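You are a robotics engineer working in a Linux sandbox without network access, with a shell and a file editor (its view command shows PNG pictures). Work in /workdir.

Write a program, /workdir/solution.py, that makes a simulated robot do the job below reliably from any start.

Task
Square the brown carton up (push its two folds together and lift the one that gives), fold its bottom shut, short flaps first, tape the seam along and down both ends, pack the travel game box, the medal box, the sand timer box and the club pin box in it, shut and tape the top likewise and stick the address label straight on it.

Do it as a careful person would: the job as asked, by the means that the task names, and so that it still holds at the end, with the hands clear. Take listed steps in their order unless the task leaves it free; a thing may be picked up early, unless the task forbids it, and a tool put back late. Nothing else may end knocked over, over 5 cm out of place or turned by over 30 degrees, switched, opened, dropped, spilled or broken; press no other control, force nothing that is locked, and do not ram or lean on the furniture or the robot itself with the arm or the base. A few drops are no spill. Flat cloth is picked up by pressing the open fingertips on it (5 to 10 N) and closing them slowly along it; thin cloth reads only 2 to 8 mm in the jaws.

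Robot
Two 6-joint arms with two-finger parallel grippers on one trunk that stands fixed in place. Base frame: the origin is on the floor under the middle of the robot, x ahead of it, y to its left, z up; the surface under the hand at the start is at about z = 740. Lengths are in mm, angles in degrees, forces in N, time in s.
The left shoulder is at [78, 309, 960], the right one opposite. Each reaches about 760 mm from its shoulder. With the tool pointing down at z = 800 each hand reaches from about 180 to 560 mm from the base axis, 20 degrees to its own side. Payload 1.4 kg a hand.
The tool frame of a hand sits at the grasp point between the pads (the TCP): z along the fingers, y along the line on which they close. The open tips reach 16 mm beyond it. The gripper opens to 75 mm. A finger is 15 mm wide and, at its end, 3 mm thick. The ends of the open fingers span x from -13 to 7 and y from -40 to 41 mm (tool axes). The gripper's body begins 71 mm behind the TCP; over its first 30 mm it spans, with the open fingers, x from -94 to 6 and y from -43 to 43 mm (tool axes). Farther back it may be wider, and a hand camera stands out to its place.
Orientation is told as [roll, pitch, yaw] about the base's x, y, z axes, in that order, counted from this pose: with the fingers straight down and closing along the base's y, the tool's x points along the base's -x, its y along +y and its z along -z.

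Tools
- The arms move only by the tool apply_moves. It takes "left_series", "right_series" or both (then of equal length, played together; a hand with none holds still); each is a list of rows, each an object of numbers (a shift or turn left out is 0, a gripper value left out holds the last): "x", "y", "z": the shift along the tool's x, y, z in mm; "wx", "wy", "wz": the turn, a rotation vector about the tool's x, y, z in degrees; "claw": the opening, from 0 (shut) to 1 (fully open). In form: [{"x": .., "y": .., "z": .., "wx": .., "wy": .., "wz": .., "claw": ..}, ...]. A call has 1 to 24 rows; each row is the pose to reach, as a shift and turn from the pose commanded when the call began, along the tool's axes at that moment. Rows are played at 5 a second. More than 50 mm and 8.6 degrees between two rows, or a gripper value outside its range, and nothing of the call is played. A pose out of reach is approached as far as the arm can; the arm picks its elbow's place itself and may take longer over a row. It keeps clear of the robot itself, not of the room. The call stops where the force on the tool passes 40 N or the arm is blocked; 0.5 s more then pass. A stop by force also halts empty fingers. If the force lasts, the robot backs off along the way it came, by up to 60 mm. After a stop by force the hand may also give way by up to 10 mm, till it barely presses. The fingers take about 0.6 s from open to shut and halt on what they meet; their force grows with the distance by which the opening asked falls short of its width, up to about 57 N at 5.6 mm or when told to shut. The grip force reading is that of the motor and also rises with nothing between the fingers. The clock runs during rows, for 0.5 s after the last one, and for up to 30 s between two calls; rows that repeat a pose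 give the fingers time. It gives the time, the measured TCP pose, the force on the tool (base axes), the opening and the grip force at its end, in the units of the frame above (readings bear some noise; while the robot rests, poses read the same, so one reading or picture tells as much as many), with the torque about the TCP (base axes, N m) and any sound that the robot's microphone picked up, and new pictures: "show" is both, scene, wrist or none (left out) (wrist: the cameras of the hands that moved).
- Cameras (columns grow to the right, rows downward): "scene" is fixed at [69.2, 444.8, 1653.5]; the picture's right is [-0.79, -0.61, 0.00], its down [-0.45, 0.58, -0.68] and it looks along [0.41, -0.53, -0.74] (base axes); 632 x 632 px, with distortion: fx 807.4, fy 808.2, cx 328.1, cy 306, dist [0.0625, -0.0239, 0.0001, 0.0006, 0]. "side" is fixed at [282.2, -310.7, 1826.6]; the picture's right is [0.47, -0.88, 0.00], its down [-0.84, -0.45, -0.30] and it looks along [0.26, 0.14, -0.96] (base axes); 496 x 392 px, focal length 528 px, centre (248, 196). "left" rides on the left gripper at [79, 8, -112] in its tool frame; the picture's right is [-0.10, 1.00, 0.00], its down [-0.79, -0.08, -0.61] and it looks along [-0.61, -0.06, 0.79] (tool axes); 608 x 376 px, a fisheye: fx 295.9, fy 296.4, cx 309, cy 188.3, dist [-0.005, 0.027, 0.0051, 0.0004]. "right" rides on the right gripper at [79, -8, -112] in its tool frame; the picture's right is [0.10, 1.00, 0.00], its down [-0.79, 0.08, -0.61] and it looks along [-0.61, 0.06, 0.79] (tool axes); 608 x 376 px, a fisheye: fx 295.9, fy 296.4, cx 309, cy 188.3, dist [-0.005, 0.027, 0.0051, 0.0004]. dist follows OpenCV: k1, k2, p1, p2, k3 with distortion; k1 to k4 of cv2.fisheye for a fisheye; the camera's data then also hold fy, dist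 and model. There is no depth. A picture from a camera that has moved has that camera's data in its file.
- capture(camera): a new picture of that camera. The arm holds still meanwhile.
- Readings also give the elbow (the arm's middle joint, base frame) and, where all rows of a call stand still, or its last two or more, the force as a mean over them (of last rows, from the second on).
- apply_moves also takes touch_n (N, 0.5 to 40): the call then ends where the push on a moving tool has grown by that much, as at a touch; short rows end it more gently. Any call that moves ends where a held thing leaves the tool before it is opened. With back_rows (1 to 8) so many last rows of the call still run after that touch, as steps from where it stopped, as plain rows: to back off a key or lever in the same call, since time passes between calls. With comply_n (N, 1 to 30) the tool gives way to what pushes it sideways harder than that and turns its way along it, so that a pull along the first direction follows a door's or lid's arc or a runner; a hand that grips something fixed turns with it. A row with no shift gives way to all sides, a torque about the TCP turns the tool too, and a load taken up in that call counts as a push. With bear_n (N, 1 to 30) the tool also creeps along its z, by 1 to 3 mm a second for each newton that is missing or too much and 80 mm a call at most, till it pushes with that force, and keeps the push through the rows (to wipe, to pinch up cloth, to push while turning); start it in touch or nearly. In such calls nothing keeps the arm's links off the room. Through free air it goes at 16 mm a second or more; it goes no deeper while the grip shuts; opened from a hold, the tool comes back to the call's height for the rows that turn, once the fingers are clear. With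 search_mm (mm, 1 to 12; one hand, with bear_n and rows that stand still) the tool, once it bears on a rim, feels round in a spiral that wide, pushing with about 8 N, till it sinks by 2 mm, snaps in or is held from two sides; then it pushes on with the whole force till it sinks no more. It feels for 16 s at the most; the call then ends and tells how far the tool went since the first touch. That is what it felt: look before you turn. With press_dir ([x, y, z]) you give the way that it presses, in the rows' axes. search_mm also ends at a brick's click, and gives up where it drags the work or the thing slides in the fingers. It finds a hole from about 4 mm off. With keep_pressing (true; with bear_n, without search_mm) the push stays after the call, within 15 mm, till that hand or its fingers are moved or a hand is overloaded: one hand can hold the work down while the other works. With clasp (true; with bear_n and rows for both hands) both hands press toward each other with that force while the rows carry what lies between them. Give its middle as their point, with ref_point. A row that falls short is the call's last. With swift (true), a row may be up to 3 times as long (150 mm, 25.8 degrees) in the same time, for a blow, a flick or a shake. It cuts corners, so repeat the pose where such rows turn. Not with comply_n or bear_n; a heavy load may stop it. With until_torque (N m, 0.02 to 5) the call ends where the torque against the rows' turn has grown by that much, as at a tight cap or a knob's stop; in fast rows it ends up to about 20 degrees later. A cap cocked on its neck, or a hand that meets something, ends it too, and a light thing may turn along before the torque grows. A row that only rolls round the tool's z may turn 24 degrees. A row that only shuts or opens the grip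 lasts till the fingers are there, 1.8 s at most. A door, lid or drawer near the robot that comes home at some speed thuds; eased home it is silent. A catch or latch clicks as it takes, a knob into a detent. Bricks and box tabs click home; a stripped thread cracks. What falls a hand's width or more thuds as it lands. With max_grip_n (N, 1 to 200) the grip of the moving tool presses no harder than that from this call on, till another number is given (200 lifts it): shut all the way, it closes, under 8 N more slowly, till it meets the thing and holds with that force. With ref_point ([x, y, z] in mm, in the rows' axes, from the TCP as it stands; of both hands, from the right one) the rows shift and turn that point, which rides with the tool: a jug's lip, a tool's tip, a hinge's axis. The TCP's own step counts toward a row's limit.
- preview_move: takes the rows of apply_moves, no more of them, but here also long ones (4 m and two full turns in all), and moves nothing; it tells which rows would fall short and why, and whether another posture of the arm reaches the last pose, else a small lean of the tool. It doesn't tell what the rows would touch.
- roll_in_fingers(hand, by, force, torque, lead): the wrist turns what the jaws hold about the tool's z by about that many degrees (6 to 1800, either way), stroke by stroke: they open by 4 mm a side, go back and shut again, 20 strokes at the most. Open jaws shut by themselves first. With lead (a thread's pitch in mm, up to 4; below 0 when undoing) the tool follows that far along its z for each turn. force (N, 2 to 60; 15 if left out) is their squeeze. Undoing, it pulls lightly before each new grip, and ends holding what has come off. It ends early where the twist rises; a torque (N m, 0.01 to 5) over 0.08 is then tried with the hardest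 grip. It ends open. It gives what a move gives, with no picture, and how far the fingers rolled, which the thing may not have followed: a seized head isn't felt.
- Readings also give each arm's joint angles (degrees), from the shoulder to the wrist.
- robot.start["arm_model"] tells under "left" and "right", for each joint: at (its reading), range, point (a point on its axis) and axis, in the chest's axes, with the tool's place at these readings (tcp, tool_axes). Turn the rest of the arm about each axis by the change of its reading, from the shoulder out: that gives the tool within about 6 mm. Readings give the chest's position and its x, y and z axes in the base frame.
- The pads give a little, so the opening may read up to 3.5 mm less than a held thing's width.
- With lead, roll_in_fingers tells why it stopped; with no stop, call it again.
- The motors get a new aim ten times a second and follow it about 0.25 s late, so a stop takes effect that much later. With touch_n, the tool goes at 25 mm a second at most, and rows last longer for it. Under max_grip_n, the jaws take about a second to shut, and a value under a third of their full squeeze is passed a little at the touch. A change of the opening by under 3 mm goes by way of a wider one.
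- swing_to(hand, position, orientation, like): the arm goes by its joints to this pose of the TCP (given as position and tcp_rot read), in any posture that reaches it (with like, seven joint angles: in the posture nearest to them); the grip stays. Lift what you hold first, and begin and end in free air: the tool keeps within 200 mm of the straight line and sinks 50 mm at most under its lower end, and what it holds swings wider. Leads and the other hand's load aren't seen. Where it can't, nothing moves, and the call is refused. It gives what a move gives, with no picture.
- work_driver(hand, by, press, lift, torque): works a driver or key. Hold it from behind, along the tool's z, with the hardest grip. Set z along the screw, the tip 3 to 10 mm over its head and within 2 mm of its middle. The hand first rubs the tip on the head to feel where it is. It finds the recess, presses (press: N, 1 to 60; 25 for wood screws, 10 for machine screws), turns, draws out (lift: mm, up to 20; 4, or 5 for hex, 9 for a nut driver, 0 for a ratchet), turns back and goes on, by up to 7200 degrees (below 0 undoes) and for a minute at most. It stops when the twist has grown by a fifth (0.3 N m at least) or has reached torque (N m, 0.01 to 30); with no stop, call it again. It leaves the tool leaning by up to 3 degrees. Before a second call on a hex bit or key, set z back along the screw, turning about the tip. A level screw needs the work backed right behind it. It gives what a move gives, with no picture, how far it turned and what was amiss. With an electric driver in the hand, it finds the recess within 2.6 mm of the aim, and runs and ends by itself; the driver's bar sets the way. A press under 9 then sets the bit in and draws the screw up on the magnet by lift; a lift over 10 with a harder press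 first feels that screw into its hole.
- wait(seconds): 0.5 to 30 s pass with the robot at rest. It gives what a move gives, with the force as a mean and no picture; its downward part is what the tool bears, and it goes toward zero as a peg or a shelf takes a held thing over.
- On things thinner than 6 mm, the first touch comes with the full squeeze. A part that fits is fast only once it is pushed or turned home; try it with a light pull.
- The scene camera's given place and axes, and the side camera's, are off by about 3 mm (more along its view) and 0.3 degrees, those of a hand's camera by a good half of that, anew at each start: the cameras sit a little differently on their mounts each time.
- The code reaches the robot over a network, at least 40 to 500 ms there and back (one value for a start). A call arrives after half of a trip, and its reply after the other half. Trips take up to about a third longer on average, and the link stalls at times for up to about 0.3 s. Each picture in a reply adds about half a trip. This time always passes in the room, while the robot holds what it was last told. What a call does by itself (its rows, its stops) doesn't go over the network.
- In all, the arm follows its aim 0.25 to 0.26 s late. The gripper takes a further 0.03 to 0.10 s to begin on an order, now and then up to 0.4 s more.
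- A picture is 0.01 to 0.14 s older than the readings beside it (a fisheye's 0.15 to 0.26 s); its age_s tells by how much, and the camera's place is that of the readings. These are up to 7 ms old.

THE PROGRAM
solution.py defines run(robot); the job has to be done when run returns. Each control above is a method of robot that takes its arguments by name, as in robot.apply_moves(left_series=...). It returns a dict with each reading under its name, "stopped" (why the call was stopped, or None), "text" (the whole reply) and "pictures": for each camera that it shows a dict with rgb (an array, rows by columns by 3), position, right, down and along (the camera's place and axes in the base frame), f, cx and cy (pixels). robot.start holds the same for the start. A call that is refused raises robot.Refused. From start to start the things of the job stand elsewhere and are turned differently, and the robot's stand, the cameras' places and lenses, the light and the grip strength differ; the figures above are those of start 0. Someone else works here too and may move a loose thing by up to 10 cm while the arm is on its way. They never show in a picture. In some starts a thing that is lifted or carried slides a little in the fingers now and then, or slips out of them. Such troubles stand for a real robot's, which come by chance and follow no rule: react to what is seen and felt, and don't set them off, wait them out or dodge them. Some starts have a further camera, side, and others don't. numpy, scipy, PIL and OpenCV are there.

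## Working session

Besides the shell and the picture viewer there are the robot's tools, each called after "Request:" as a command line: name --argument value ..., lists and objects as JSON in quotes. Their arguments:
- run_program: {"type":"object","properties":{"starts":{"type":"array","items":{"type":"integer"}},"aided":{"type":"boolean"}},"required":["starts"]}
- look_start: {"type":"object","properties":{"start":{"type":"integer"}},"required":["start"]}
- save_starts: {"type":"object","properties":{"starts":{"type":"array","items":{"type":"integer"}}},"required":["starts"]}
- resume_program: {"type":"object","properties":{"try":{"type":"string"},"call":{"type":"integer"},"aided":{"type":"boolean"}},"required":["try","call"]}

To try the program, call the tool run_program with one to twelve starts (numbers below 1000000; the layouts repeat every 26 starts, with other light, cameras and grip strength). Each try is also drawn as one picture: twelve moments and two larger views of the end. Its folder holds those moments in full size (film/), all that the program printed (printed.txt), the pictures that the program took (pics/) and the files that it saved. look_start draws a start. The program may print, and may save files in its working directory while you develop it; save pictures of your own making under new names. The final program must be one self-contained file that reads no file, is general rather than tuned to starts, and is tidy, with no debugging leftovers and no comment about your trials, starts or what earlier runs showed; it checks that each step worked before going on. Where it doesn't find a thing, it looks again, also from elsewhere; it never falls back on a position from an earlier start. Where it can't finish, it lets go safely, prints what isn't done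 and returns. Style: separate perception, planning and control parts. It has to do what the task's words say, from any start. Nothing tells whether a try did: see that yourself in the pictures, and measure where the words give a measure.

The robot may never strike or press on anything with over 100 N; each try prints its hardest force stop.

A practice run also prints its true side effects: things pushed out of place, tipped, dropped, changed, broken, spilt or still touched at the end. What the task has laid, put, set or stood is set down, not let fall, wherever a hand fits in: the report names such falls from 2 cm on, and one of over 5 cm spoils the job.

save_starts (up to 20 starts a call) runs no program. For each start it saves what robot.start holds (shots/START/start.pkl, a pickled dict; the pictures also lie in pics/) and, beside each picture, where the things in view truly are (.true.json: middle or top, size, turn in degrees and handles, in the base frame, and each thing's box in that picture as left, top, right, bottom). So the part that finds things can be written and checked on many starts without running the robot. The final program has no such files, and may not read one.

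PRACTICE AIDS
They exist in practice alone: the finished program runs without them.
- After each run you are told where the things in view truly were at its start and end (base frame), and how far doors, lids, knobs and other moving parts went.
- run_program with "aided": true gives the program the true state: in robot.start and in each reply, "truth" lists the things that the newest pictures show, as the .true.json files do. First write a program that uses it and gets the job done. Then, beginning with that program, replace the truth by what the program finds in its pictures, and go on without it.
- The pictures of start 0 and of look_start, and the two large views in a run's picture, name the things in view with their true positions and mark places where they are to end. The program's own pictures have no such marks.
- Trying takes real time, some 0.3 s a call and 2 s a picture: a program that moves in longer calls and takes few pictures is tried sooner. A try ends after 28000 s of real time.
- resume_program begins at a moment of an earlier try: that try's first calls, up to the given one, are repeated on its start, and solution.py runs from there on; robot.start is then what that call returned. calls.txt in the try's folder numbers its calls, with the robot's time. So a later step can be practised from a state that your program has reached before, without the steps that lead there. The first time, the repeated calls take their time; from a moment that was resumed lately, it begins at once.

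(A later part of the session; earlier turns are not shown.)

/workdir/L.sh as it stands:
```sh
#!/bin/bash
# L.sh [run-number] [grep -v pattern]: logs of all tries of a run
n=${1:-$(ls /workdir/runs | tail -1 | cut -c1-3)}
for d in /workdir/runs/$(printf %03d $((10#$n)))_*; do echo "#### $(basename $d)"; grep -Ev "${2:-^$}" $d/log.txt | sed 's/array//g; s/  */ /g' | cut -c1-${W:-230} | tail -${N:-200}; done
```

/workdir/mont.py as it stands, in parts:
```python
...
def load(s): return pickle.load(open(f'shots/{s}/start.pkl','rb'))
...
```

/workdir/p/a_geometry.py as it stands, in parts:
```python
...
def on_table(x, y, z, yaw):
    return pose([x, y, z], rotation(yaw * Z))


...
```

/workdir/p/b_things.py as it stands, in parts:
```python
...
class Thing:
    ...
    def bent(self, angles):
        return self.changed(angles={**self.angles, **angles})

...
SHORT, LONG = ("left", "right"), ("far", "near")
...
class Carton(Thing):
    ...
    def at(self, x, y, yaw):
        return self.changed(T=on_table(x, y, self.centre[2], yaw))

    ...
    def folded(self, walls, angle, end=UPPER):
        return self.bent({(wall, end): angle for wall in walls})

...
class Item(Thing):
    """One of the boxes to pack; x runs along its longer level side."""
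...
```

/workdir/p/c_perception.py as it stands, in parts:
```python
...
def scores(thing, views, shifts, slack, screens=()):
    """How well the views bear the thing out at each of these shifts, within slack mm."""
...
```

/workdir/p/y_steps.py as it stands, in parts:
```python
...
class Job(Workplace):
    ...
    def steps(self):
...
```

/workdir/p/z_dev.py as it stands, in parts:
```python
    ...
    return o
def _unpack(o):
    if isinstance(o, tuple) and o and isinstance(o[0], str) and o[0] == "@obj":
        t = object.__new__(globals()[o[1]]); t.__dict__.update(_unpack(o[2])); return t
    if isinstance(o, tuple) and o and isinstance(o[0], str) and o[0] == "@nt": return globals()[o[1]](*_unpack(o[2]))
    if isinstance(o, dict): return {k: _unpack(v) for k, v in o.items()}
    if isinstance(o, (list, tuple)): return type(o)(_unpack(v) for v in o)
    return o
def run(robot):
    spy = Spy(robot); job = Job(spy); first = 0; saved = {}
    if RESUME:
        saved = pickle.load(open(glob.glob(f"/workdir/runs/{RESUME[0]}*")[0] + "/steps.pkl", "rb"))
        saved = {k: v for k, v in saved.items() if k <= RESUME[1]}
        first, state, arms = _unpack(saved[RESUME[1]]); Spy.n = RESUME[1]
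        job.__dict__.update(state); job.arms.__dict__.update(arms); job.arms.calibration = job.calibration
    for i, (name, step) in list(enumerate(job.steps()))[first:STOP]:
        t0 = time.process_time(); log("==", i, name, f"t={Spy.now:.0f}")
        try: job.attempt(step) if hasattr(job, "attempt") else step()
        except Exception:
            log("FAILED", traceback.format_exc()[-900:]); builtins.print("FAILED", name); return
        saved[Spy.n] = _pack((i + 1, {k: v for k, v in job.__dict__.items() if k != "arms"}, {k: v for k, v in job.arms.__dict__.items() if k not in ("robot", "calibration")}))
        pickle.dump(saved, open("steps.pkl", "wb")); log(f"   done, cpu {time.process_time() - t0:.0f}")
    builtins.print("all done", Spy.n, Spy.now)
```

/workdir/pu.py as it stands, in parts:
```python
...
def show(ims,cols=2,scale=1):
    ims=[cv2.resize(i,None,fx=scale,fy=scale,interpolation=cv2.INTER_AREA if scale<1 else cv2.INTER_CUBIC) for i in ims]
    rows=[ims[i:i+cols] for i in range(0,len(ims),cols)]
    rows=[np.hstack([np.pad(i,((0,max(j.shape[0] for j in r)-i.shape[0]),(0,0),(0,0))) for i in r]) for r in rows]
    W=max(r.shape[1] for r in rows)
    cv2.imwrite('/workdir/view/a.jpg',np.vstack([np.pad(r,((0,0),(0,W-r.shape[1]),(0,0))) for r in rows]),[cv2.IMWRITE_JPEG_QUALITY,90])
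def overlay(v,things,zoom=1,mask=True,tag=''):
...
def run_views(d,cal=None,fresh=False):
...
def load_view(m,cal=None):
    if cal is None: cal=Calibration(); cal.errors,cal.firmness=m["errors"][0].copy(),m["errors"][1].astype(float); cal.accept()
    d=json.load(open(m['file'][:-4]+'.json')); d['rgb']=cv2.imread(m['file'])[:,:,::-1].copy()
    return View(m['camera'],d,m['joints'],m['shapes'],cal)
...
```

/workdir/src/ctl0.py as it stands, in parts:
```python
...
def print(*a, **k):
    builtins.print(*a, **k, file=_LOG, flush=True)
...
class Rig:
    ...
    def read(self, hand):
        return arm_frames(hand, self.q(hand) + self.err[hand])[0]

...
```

```bash
cd /workdir; W=200 ./L.sh 47 'box \(|gun \(|label \(|carton \(|edge|done, cpu|~~|\^\^|File|   fold|width|pick miss|learnt|held|put miss|seen|\[.\[' | sed 's/np.float64//g; s/\[ /[/g; s/ \]/]/g' | awk '/####/{n++} n==2||n==3' | grep -v "locate r16 .* 75[0-9].\]" | awk '!/square \((2|5|12)/'
```

```text
#### 047_start32
[0] == 0 find the things t=0
[25] == 1 square the carton up t=53
[25] place [410. -170. 865.5] -57 flat [448.5 -250.4 746.1] -100
[26] travel left miss [2.9 0.8 7.4] 0.8
[46] locate r135 [442.6 244.4 757.] 122.0 support 0.69/107 tint 0.75 []
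[70] locate r16 [448.8 -247.9 746.1] -100.1 support 0.93/254 tint 1.00 []
[70] truth [445. -252. 746.5] -101.0 fbf0 ftf0 kbf0 kw178 lbf0 ltf0 lw2 rbf0 rtf0 rw2
[73] rise [(-5.5), (-3.3)]
[79] square (30, 40, 50) (([2.1, 1.4, 0.3]), ([-1. , -4.5, -2.6])) (([5.9, 18.8, 0.8]), ([1.8, 9.3, -2.4]))
[80] square (60, 70, 80, 90) (([-2. , -9.6, 1.4]), ([-0.8, -6. , -3.4])) (([2.4, -5.2, 0.7]), ([1.3, 2.6, -4.9]))
[81] square (100,) (([-1.7, -10.9, 2.3]), ([0.3, -2.7, -3.5])) (([4.9, 7.5, -1.3]), ([0.8, 1.7, -5.1]))
[83] over [0.1 4.2 -7.2] [0.8 1.1 -4.]
[84] [479.5 -98.5 806.5] -102.0 kbf0 ktf0 kw53 lbf0 ltf1 lw127 rbf0 rtf0 rw127
[93] locate r16 [467. -157.2 818.5] -101.8 support 0.79/400 tint 1.00 [85]
[93] locate r16 [466.6 -158.3 818.5] -101.5 support 0.80/407 tint 1.00 [86]
[93] truth [465.5 -154.5 818.] -102.0 kbf0 ktf0 kw98 lbf0 ltf1 lw82 rbf0 rtf0 rw82
[93] == 2 stand it bottom up t=226
[95] travel left miss [-0.4 1. -9.9] 3.7
[99] locate r16 [471.6 -152.5 818.5] -103.2 support 0.82/261 tint 1.00 []
[99] truth [465.5 -154.5 818.] -102.0 fbf0 ftf0 kw98 lbf0 ltf1 lw82 rbf0 rtf0 rw82
[100] TEXT ['stopped in row 2 (left hand): the force on the tool passed its limit at 40 N (the readings are from after the stop); the commanded pose is now the measured one']
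[100] FAILED tion.py", line 1815, in servo
 self.move(goals, step, **options)
 self.play({hand: path[1:] + path[-1:] * rest for hand, path in paths.items()}, openings, **options)
 self.send({hand: series[first:first + 24] for hand, series in rows.items()}, openings or {}, options)
 raise Stopped(self.reading["stopped"] or "a row was out of reach")
<run_path>.Stopped: stopped in row 2 (left hand): the force on the tool passed its limit at 40 N (the readings are from after the stop); the commanded pose is now the measured one

#### 047_start38
[0] == 0 find the things t=0
[25] == 1 square the carton up t=48
[25] place [410. -170. 865.5] -57 flat [443.5 -281.3 746.1] -76
[68] locate r16 [443.8 -284.2 746.1] -76.3 support 0.98/300 tint 1.00 []
[68] truth [440. -278.5 746.5] -75.0 fbf0 ftf0 kbf0 ktf0 kw178 lbf0 ltf0 lw2 rbf0 rw2
[73] rise [(1.1), (-0.8)]
[79] square (30, 40, 50) (([0.6, 0.3, -1.]), ([1.5, -5.9, -4.])) (([-4.7, 13.1, -4.5]), ([-2. , 8. , -1.1]))
[80] square (60, 70, 80, 90) (([-0.3, -0.3, 0.2]), ([0.8, -4. , -3.])) (([1.4, -9.3, -3.3]), ([-0.3, 2.2, -2.7]))
[81] square (100,) (([-1.5, -2.7, 1.6]), ([-0.2, -1. , -3.9])) (([-0.5, 0.7, -4.1]), ([-0.5, 1.3, -2.5]))
[83] over [-1.1 4.2 -13.1] [0.3 1.1 -5.]
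[84] [411. -160.5 796.5] -76.0 kbf0 ktf0 kw45 lbf0 ltf0 lw135 rbf0 rtf0 rw135
[93] locate r16 [425.9 -211.3 818.3] -76.2 support 0.91/470 tint 0.99 [93]
[93] locate r16 [425.7 -211.1 818.3] -76.2 support 0.92/470 tint 0.99 [93]
[93] truth [423. -208.5 818.5] -76.0 kbf0 ktf0 kw87 lbf0 ltf0 lw93 rbf0 rtf0 rw93
[93] == 2 stand it bottom up t=207
[99] locate r16 [426. -210.4 818.3] -75.7 support 0.92/410 tint 0.98 []
[99] truth [423. -208.5 818.5] -76.0 kbf0 ktf0 kw87 lbf0 ltf0 lw93 rbf0 rtf0 rw93
[103] clasp (([1.8, 4.6, -5.8]), ([1.6, -5.1, 0.1])) (([1.9, -4.3, -4.7]), ([-1.1, 5.2, 0.]))
[104] roll 1 (([1.8, 4.6, -5.6]), ([0.7, -4.2, 1.2])) (([1. , -4.7, -4.3]), ([-1.3, 4.8, 0.4]))
[105] [426.6 -210.5 836.4] [423. -207. 837.] -76.0 kbf0 ktf0 kw90 lbf0 ltf0 lw90 rbf0 rtf0 rw90
[106] roll 3 (([-5.7, 4.4, -10.4]), ([1.9, -6.1, -1.])) (([2.7, -5.7, -1.9]), ([-1.7, 4.6, 0.5]))
[107] roll 5 (([-7.3, 3.6, -4.1]), ([0.7, -5. , 0.2])) (([3.7, -4.3, -2.3]), ([-1.2, 5.1, 0.]))
[108] [421.1 -197. 888.6] [419. -196.5 869.] -73.0 kbf0 ktf0 kw77 lbf0 ltf0 lw103 rbf0 rtf0 rw103
[109] roll 7 (([-5.2, 4.6, 0.5]), ([-0.3, -2.8, 2.1])) (([3.3, -5.5, -1.]), ([-1.6, 4.7, 0.3]))
[110] roll 9 (([-3.6, 5.4, 0.7]), ([0.4, -2.6, 2.2])) (([3.2, -9.1, -2.]), ([-2.1, 3.6, 0.5]))
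[111] [415.5 -183.5 905.9] [404. -191. 878.5] -70.0 kbf0 ktf0 kw69 lbf0 ltf0 lw111 rbf0 rtf0 rw111
[112] roll 11 (([-1.7, 11.5, -9.]), ([1.5, -1.9, 0.8])) (([8.5, -14.1, -7.3]), ([-1.4, 2.7, -0.4]))
[113] roll 13 (([-4.2, 8.1, -7.4]), ([2.6, -4.7, -1.8])) (([10.1, -16.6, -15.2]), ([-1.3, 3.9, -3.8]))
[114] [410. -170. 883.5] [403.5 -174.5 873.5] -72.0 fbf0 kbf0 kw57 lbf4 ltf0 lw123 rbf0 rtf-2 rw123
[115] down (([-1.1, 9.2, -9.2]), ([3.8, -6.7, -3.2])) (([1.6, -16.1, -27.]), ([-1.8, 5.5, -7.2]))
[121] locate r16 [392. -182.6 865.5] -52.8 support 0.30/541 tint 0.82 [85]
[121] locate r16 [412.1 -186.1 816.9] -70.1 support 0.78/495 tint 0.97 [100]
[121] locate r16 [409.1 -176.3 818.1] -69.7 support 0.82/490 tint 0.98 [93]
[121] truth [405.5 -174.5 818.5] -69.0 fbf0 kbf-1 ktf0 kw87 lbf1 ltf0 lw93 rbf0 rw93
[126] locate r16 [408.6 -176.3 818.1] -69.6 support 0.92/419 tint 0.97 []
[126] truth [405.5 -174.5 818.5] -69.0 fbf0 kbf-1 kw87 lbf1 ltf0 lw93 rbf0 rtf-1 rw93
[131] clasp (([2.3, 6.4, -5.8]), ([2.9, -5.6, -0.2])) (([2.6, -2.7, -1.6]), ([-1.7, 4.7, 0.6]))
[132] roll 1 (([1.7, 6.2, -6.2]), ([2.8, -5.7, 0.2])) (([1.8, -2.7, -2.4]), ([-2.5, 4.6, 0.9]))
[133] [408.8 -176.4 836.4] [406. -174.5 838.] -69.0 fbf0 kbf-1 kw90 lbf1 ltf0 lw90 rbf0 rtf-1 rw90
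[134] roll 3 (([-0.3, 6.1, -6.1]), ([3.4, -6. , -0.5])) (([2.5, -2. , -1.2]), ([-1.3, 5.2, 0.1]))
[135] roll 5 (([-1.6, 4.7, -1.6]), ([1.9, -4.4, 1.])) (([1. , -2.2, -1.1]), ([-1.6, 5.1, 0.1]))
[136] [409.2 -174.3 888.6] [405.5 -173.5 886.] -65.0 fbf0 kbf-1 kw90 lbf1 ltf0 lw90 rbf0 rtf-1 rw90
[137] roll 7 (([-1.9, 4.4, 0.2]), ([1.7, -3.2, 1.8])) (([1.4, -2.4, -0.4]), ([-1.7, 5.1, -0.]))
[138] roll 9 (([-2.1, 3.8, -0.2]), ([2.2, -3.2, 1.9])) (([0.9, -2.9, -1.1]), ([-2.1, 4.7, -0.]))
[139] [409.6 -172.1 905.9] [403.5 -173. 903.] -60.0 fbf0 kbf-1 kw90 lbf1 ltf0 lw90 rbf0 rtf-1 rw90
[140] roll 11 (([-4.9, 2.9, -0.3]), ([2.1, -3.1, 1.7])) (([0.3, -2.3, -2.1]), ([-2.4, 4.6, 0.1]))
[141] roll 13 (([-3.6, 2.6, 1.1]), ([2.6, -3.5, 1.7])) (([1.3, -3.1, 0.3]), ([-3.5, 4. , 0.6]))
[142] [410. -170. 883.5] [399.5 -172. 872.] -57.0 fbf0 kbf-1 kw91 lbf1 ltf0 lw89 rbf0 rtf-1 rw89
[143] down (([-6.1, 6.3, -10.5]), ([2.4, -3.9, -0.9])) (([4.8, -5.9, -0.6]), ([-2.7, 3.3, 0.3]))
[149] locate r16 [423.8 -161.1 865.5] -47.0 support 0.69/567 tint 1.00 [79]
[149] locate r16 [426.2 -167.3 818.1] -73.7 support 0.38/536 tint 1.00 [96]
[149] locate r16 [412.4 -167.6 818.1] -65.0 support 0.32/512 tint 0.97 [96]
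[149] locate r135 [430.8 -161.9 865.5] -42.0 support 0.60/577 tint 1.00 [87]
[149] locate r135 [431.4 -145.4 818.1] -81.7 support 0.34/528 tint 0.98 [96]
[149] locate r135 [419. -141.9 814.8] -74.3 support 0.37/505 tint 0.99 [108]
[149] truth [425. -157. 866.] -42.0 fbf0 ftf0 kbf-1 kw108 lbf1 ltf0 lw72 rbf0 rw72
[154] locate r16 [431.5 -160. 865.5] -41.8 support 0.82/469 tint 0.97 []
[154] truth [425. -157. 866.] -42.0 kbf-1 ktf0 kw108 lbf1 ltf0 lw72 rbf0 rtf-1 rw72
[159] clasp (([-9.2, 2.5, -11.3]), ([2.6, -1.8, 0.3])) (([3.5, -3.9, -3.8]), ([-2.9, 3.1, 0.2]))
[160] roll 1 (([-9.3, 3. , -12.]), ([2.7, -1.8, 0.3])) (([3.7, -4. , -1.9]), ([-3.1, 3.1, 0.3]))
[161] [431.8 -160. 867.5] [438.5 -149.5 871.] -35.0 fbf0 ftf0 kw105 lbf1 ltf0 lw75 rbf0 rtf-1 rw75
[162] roll 3 (([-15. , 4.7, -12.7]), ([1. , -0.6, 0.5])) (([9.8, -10.9, -2.9]), ([-1.2, 1.2, 0.1]))
[163] roll 5 (([-13.3, 9.3, -7.6]), ([0.9, -0.3, 0.4])) (([10.6, -13.7, -3.1]), ([-1.3, 0. , 0.1]))
[164] [424.6 -163.3 867.5] [452. -136. 868.] -25.0 fbf0 ftf0 kw118 lbf1 ltf0 lw62 rbf0 rtf-1 rw62
[165] roll 7 (([-11.8, 11.3, -5.4]), ([0.9, -0.6, 0.1])) (([10.3, -11.8, -1.9]), ([-1. , 0.7, -0.2]))
[166] roll 9 (([-11.6, 12.9, -4.7]), ([0.9, -0.9, -0.8])) (([9.8, -11.9, -1.9]), ([-1.4, 0.6, 0.]))
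[167] [417.3 -166.7 867.5] [446.5 -145.5 866.] -30.0 fbf0 ftf0 kw118 lbf1 ltf0 lw62 rbf0 rtf-1 rw62
[168] roll 11 (([-10.7, 14.7, -4.9]), ([1.2, -1.4, -0.3])) (([9.8, -11.5, -2.6]), ([-0.7, 1. , -0.2]))
[169] roll 13 (([-11.1, 15. , -3.7]), ([1.1, -1.9, -0.9])) (([8.6, -12.3, -1.9]), ([-1.2, 0.7, 0.]))
[170] [410. -170. 867.5] [441. -153. 866.] -35.0 fbf0 ftf0 kw119 lbf1 ltf0 lw61 rbf0 rtf-1 rw61
[171] down (([-11.8, 16. , -5.8]), ([0.9, -1.7, -1.3])) (([8.6, -12.3, -4.7]), ([-0.8, 0.8, -0.2]))
[177] locate r16 [425.2 -175.9 865.5] -52.6 support 0.62/524 tint 0.98 [82]
[177] locate r16 [445.7 -153.9 865.5] -36.8 support 0.90/544 tint 1.00 [68]
[177] locate r16 [436.3 -171.8 865.5] -48.0 support 0.60/521 tint 0.98 [71]
[177] truth [442. -154. 866.] -36.0 fbf0 ftf0 kbf-1 ktf0 kw114 lbf1 ltf0 lw66 rbf0
[177] == 3 fold the short flaps of the bottom t=327
[182] locate r16 [446.4 -155. 865.5] -36.6 support 0.90/469 tint 0.99 []
[182] truth [442. -154. 866.] -36.0 kbf-1 ktf0 kw114 lbf1 ltf0 lw66 rbf0 rtf-1 rw66
[185] clasp (([-8.4, 2.8, -12.5]), ([3.4, -2.4, 0.2])) (([4.3, -5.8, -3.7]), ([-4. , 2.6, 0.3]))
[186] roll 1 (([-8.5, 2.8, -13.]), ([3.4, -2.4, 0.2])) (([4.2, -5.8, -1.7]), ([-4.5, 2.5, 0.5]))
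[187] [446.4 -155.4 867.5] [451.5 -144. 872.5] -29.0 fbf0 ftf0 kw108 lbf1 ltf0 lw72 rbf0 rtf-1 rw72
[188] roll 3 (([-5.5, 6.2, -10.2]), ([3.4, -2.1, -0.])) (([5.3, -6.5, -1.1]), ([-3.8, 2.3, 0.4]))
[189] roll 5 (([-15.6, 5.4, -7.4]), ([1.3, -0.8, 0.3])) (([12.4, -12.6, -1.]), ([-1.9, 0.7, 0.2]))
[190] [434.3 -160.2 867.5] [461. -130.5 868.] -23.0 fbf0 ftf0 kw117 lbf1 ltf0 lw63 rbf0 rtf-1 rw63
[191] roll 7 (([-14.8, 7.9, -5.1]), ([1.6, -2.5, -0.4])) (([11.9, -11.7, -2.3]), ([-1.1, 1.2, -0.2]))
[192] roll 9 (([-12.7, 12.5, -4.2]), ([1.1, -1. , -0.2])) (([12.2, -12. , -2.5]), ([-1.3, 1.3, -0.1]))
[193] [422.1 -165.1 867.5] [451. -144. 866.] -29.0 fbf0 ftf0 kw119 lbf1 ltf0 lw61 rbf0 rtf-1 rw61
[194] roll 11 (([-10.6, 14.5, -4.2]), ([0.7, -0. , -0.2])) (([10.2, -13.2, -2.8]), ([-1.5, 0.8, 0.1]))
[195] roll 13 (([-9.6, 15.8, -3.6]), ([0.5, 0.3, -1.])) (([9.5, -13.4, -2.8]), ([-1.5, 0.8, 0.2]))
[196] [410. -170. 867.5] [440.5 -153.5 866.] -35.0 fbf0 ftf0 kw120 lbf1 ltf0 lw60 rbf0 rtf-1 rw60
[197] down (([-12.7, 16. , -6.2]), ([1.2, -2. , -1.5])) (([9.2, -13.2, -5.5]), ([-0.7, 1.1, -0.3]))
[203] locate r16 [425.6 -154.3 865.5] -56.2 support 0.56/553 tint 0.98 [82]
[203] locate r16 [448.7 -153. 865.5] -37.6 support 0.83/570 tint 1.00 [68]
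[203] locate r16 [425.6 -154.3 865.5] -56.2 support 0.56/553 tint 0.98 [82]
[203] truth [441.5 -153. 866.] -36.0 fbf0 ftf0 kbf-1 ktf0 kw115 lbf1 ltf0 lw65 rbf0
[209] locate r16 [447.7 -151.6 865.5] -37.2 support 0.97/399 tint 1.00 [2, 0]
[209] truth [441.5 -153. 866.] -36.0 fbf0 kbf-1 kw115 lbf1 ltf0 lw65 rbf0 rtf-1 rw65
[225] [449.5 -99.5 866.] -9.0 fbf-1 kbf-1 kw142 lbf2 ltf0 lw38 rbf2 rtf-1 rw38
[246] TEXT ['stopped in row 1 (left hand): the arm was blocked (hand on something outside); the commanded pose is now the measured one']
[246] FAILED + (angle - start) / 30)))
 self.move(goals, step, **options)
 self.play({hand: path[1:] + path[-1:] * rest for hand, path in paths.items()}, openings, **options)
 self.send({hand: series[first:first + 24] for hand, series in rows.items()}, openings or {}, options)
 raise Stopped(self.reading["stopped"] or "a row was out of reach")
<run_path>.Stopped: stopped in row 1 (left hand): the arm was blocked (hand on something outside); the commanded pose is now the measured one
```

```bash
cd /workdir; W=200 ./L.sh 47 | awk '/####/{n++} n==2' | sed -n '14,28p' | sed 's/np.float64//g; s/\[ /[/g; s/ \]/]/g'; cat > /tmp/v.py <<'EOF'
exec(open('/workdir/pu.py').read())
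r='/workdir/runs/047_start'
show([cv2.imread(f) for f in (r+'32/pics/097_scene.png',r+'46/pics/081_scene.png',r+'38/pics/108_scene.png',r+'32/pics/098_left.png')],2,0.85)
EOF
ls runs/047_start32/pics | grep png | tail -5; python3 /tmp/v.py
```

```text
[26] travel left miss [2.9 0.8 7.4] 0.8
[28] locate r16 [534.9 19.1 757.] 85.6 support 0.75/121 tint 0.73 []
[28] truth ['[531.0, 16.0, 757.0] -95.0']
[28] learnt [534.5 19. 757.] 85.5 0.74 []
[32] pick miss [1.9 -0.6 -3.7]
[33] width 51.9 52.0
[36] held: turn 20 shift 12.0,24.0 support 0.50/115
[36] truth ['[439.0, 245.0, 799.0] -61.0'] seen (([427.8, 254.4, 771.]), ([-2.4, 0.7, -25.9, 1.]), ([0.7, -20.7, -0.7]))
[41] put miss [9.7 -2.1 9.1]
[46] locate r16 [447.4 235.3 757.] 125.3 support 0.50/115 tint 0.70 []
[46] locate r135 [442.6 244.4 757.] 122.0 support 0.69/107 tint 0.75 []
[46] truth ['[439.0, 243.0, 757.0] -59.0']
[46] learnt [442.3 244. 757.] 122.0 0.69 []
[49] locate r16 [450. 56.3 753.] 101.9 support 0.82/82 tint 0.90 []
[49] truth ['[450.0, 52.0, 753.0] -78.0']
114_left.png
115_right.png
120_scene.png
121_left.png
122_right.png[ WARN:0@0.321] global loadsave.cpp:275 findDecoder imread_('/workdir/runs/047_start32/pics/097_scene.png'): can't open/read file: check file path/integrity
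[ WARN:0@0.322] global loadsave.cpp:275 findDecoder imread_('/workdir/runs/047_start46/pics/081_scene.png'): can't open/read file: check file path/integrity
[ WARN:0@0.322] global loadsave.cpp:275 findDecoder imread_('/workdir/runs/047_start38/pics/108_scene.png'): can't open/read file: check file path/integrity
[ WARN:0@0.322] global loadsave.cpp:275 findDecoder imread_('/workdir/runs/047_start32/pics/098_left.png'): can't open/read file: check file path/integrity
Traceback (most recent call last):
  File "/tmp/v.py", line 3, in <module>
    show([cv2.imread(f) for f in (r+'32/pics/097_scene.png',r+'46/pics/081_scene.png',r+'38/pics/108_scene.png',r+'32/pics/098_left.png')],2,0.85)
    ~~~~^^^^^^^^^^^^^^^^^^^^^^^^^^^^^^^^^^^^^^^^^^^^^^^^^^^^^^^^^^^^^^^^^^^^^^^^^^^^^^^^^^^^^^^^^^^^^^^^^^^^^^^^^^^^^^^^^^^^^^^^^^^^^^^^^^^^^^^^^^
  File "<string>", line 5, in show
cv2.error: OpenCV(4.12.0) /io/opencv/modules/imgproc/src/resize.cpp:4208: error: (-215:Assertion failed) !ssize.empty() in function 'resize'
```

View /workdir/view/a.jpg

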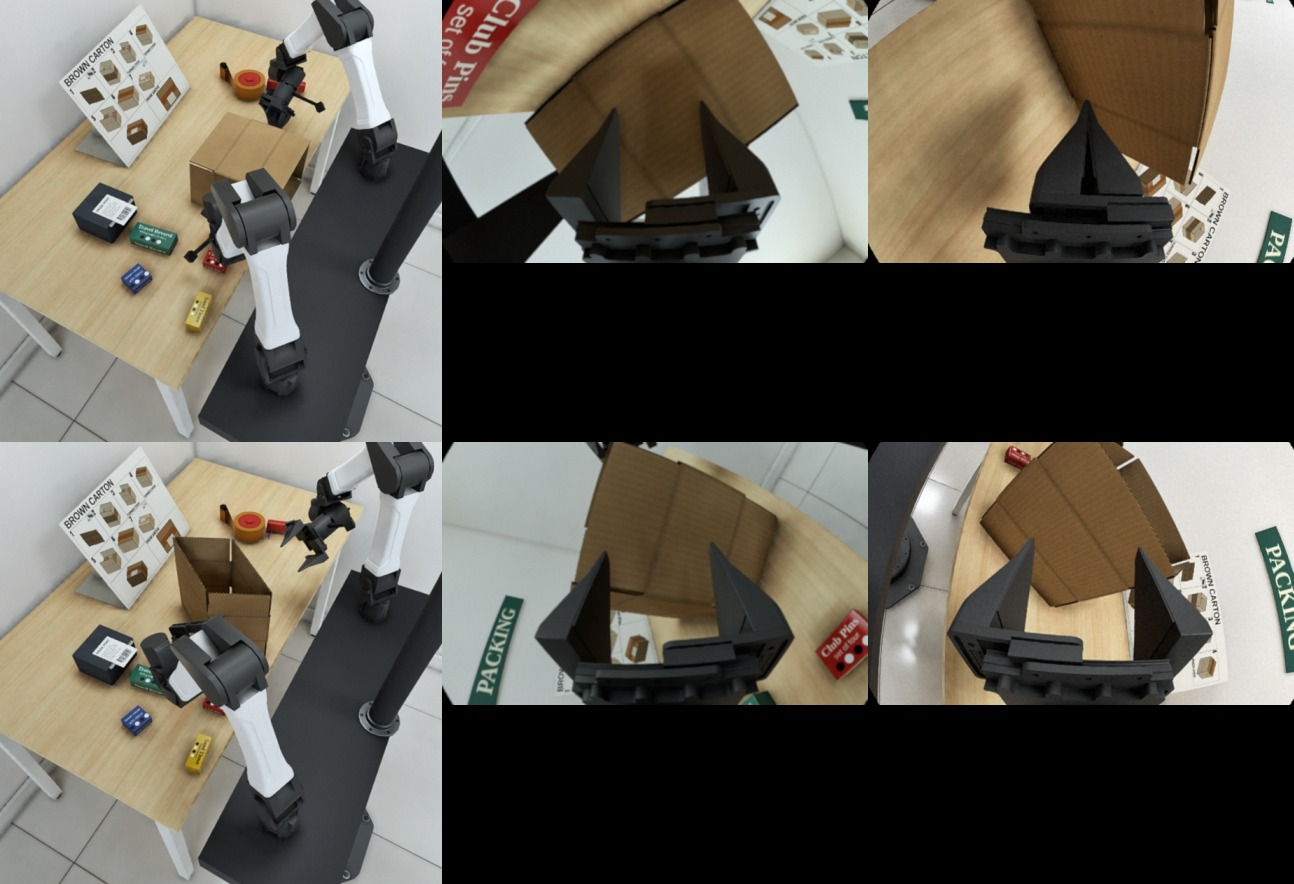

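```bash
cd /workdir; cat >> pu.py <<'EOF'

def meta(run,n): return [m for m in run_views(run) if m['n']==n][0]
def pic(run,n): return cv2.imread(meta(run,n)['file'])
def views_at(run,n):
    M=run_views(run); first=[m for m in M if m['n']==n][0]['first']; M=[m for m in M if m['first']==first]
    v=load_view(M[0]); return [v]+[load_view(m,v.calibration) for m in M[1:]]
def state(run,n):
    src=open('/workdir/p/z_dev.py').read(); exec(src[src.index('def _unpack'):src.index('def run(')],globals())
    return _unpack(pickle.load(open(glob.glob(f'/workdir/runs/{run}*')[0]+'/steps.pkl','rb'))[n])[1]
EOF
cat > /tmp/v.py <<'EOF'
exec(open('/workdir/pu.py').read())
st=state('047_start27',82); c=st['things']['carton'].folded(SHORT,60).at(398,-165,-59).bent({'skew':87})
V=views_at('047_start27',127)
g=Item('travel game box',on_table(439,245,799,-61))
H=views_at('047_start32',36)
show([pic('047_start32',97),pic('047_start46',81),pic('047_start38',108),overlay(V[0],[c]),overlay(V[1],[c]),overlay(V[2],[c]),overlay(H[0],[g]),pic('047_start32',98)],3,0.75)
for a in range(0,130,10): print(a,[round(scores(c.folded(['left'],a),[v],np.zeros((1,3)),3)[0]) for v in V],end='; ')
EOF
python3 /tmp/v.py
```

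```text
0 [26, 81, 57]; 10 [28, 78, 57]; 20 [29, 79, 60]; 30 [29, 91, 61]; 40 [29, 94, 57]; 50 [28, 97, 59]; 60 [28, 86, 59]; 70 [28, 82, 66]; 80 [28, 81, 60]; 90 [28, 80, 60]; 100 [28, 79, 59]; 110 [28, 77, 58]; 120 [29, 78, 59]; 
```

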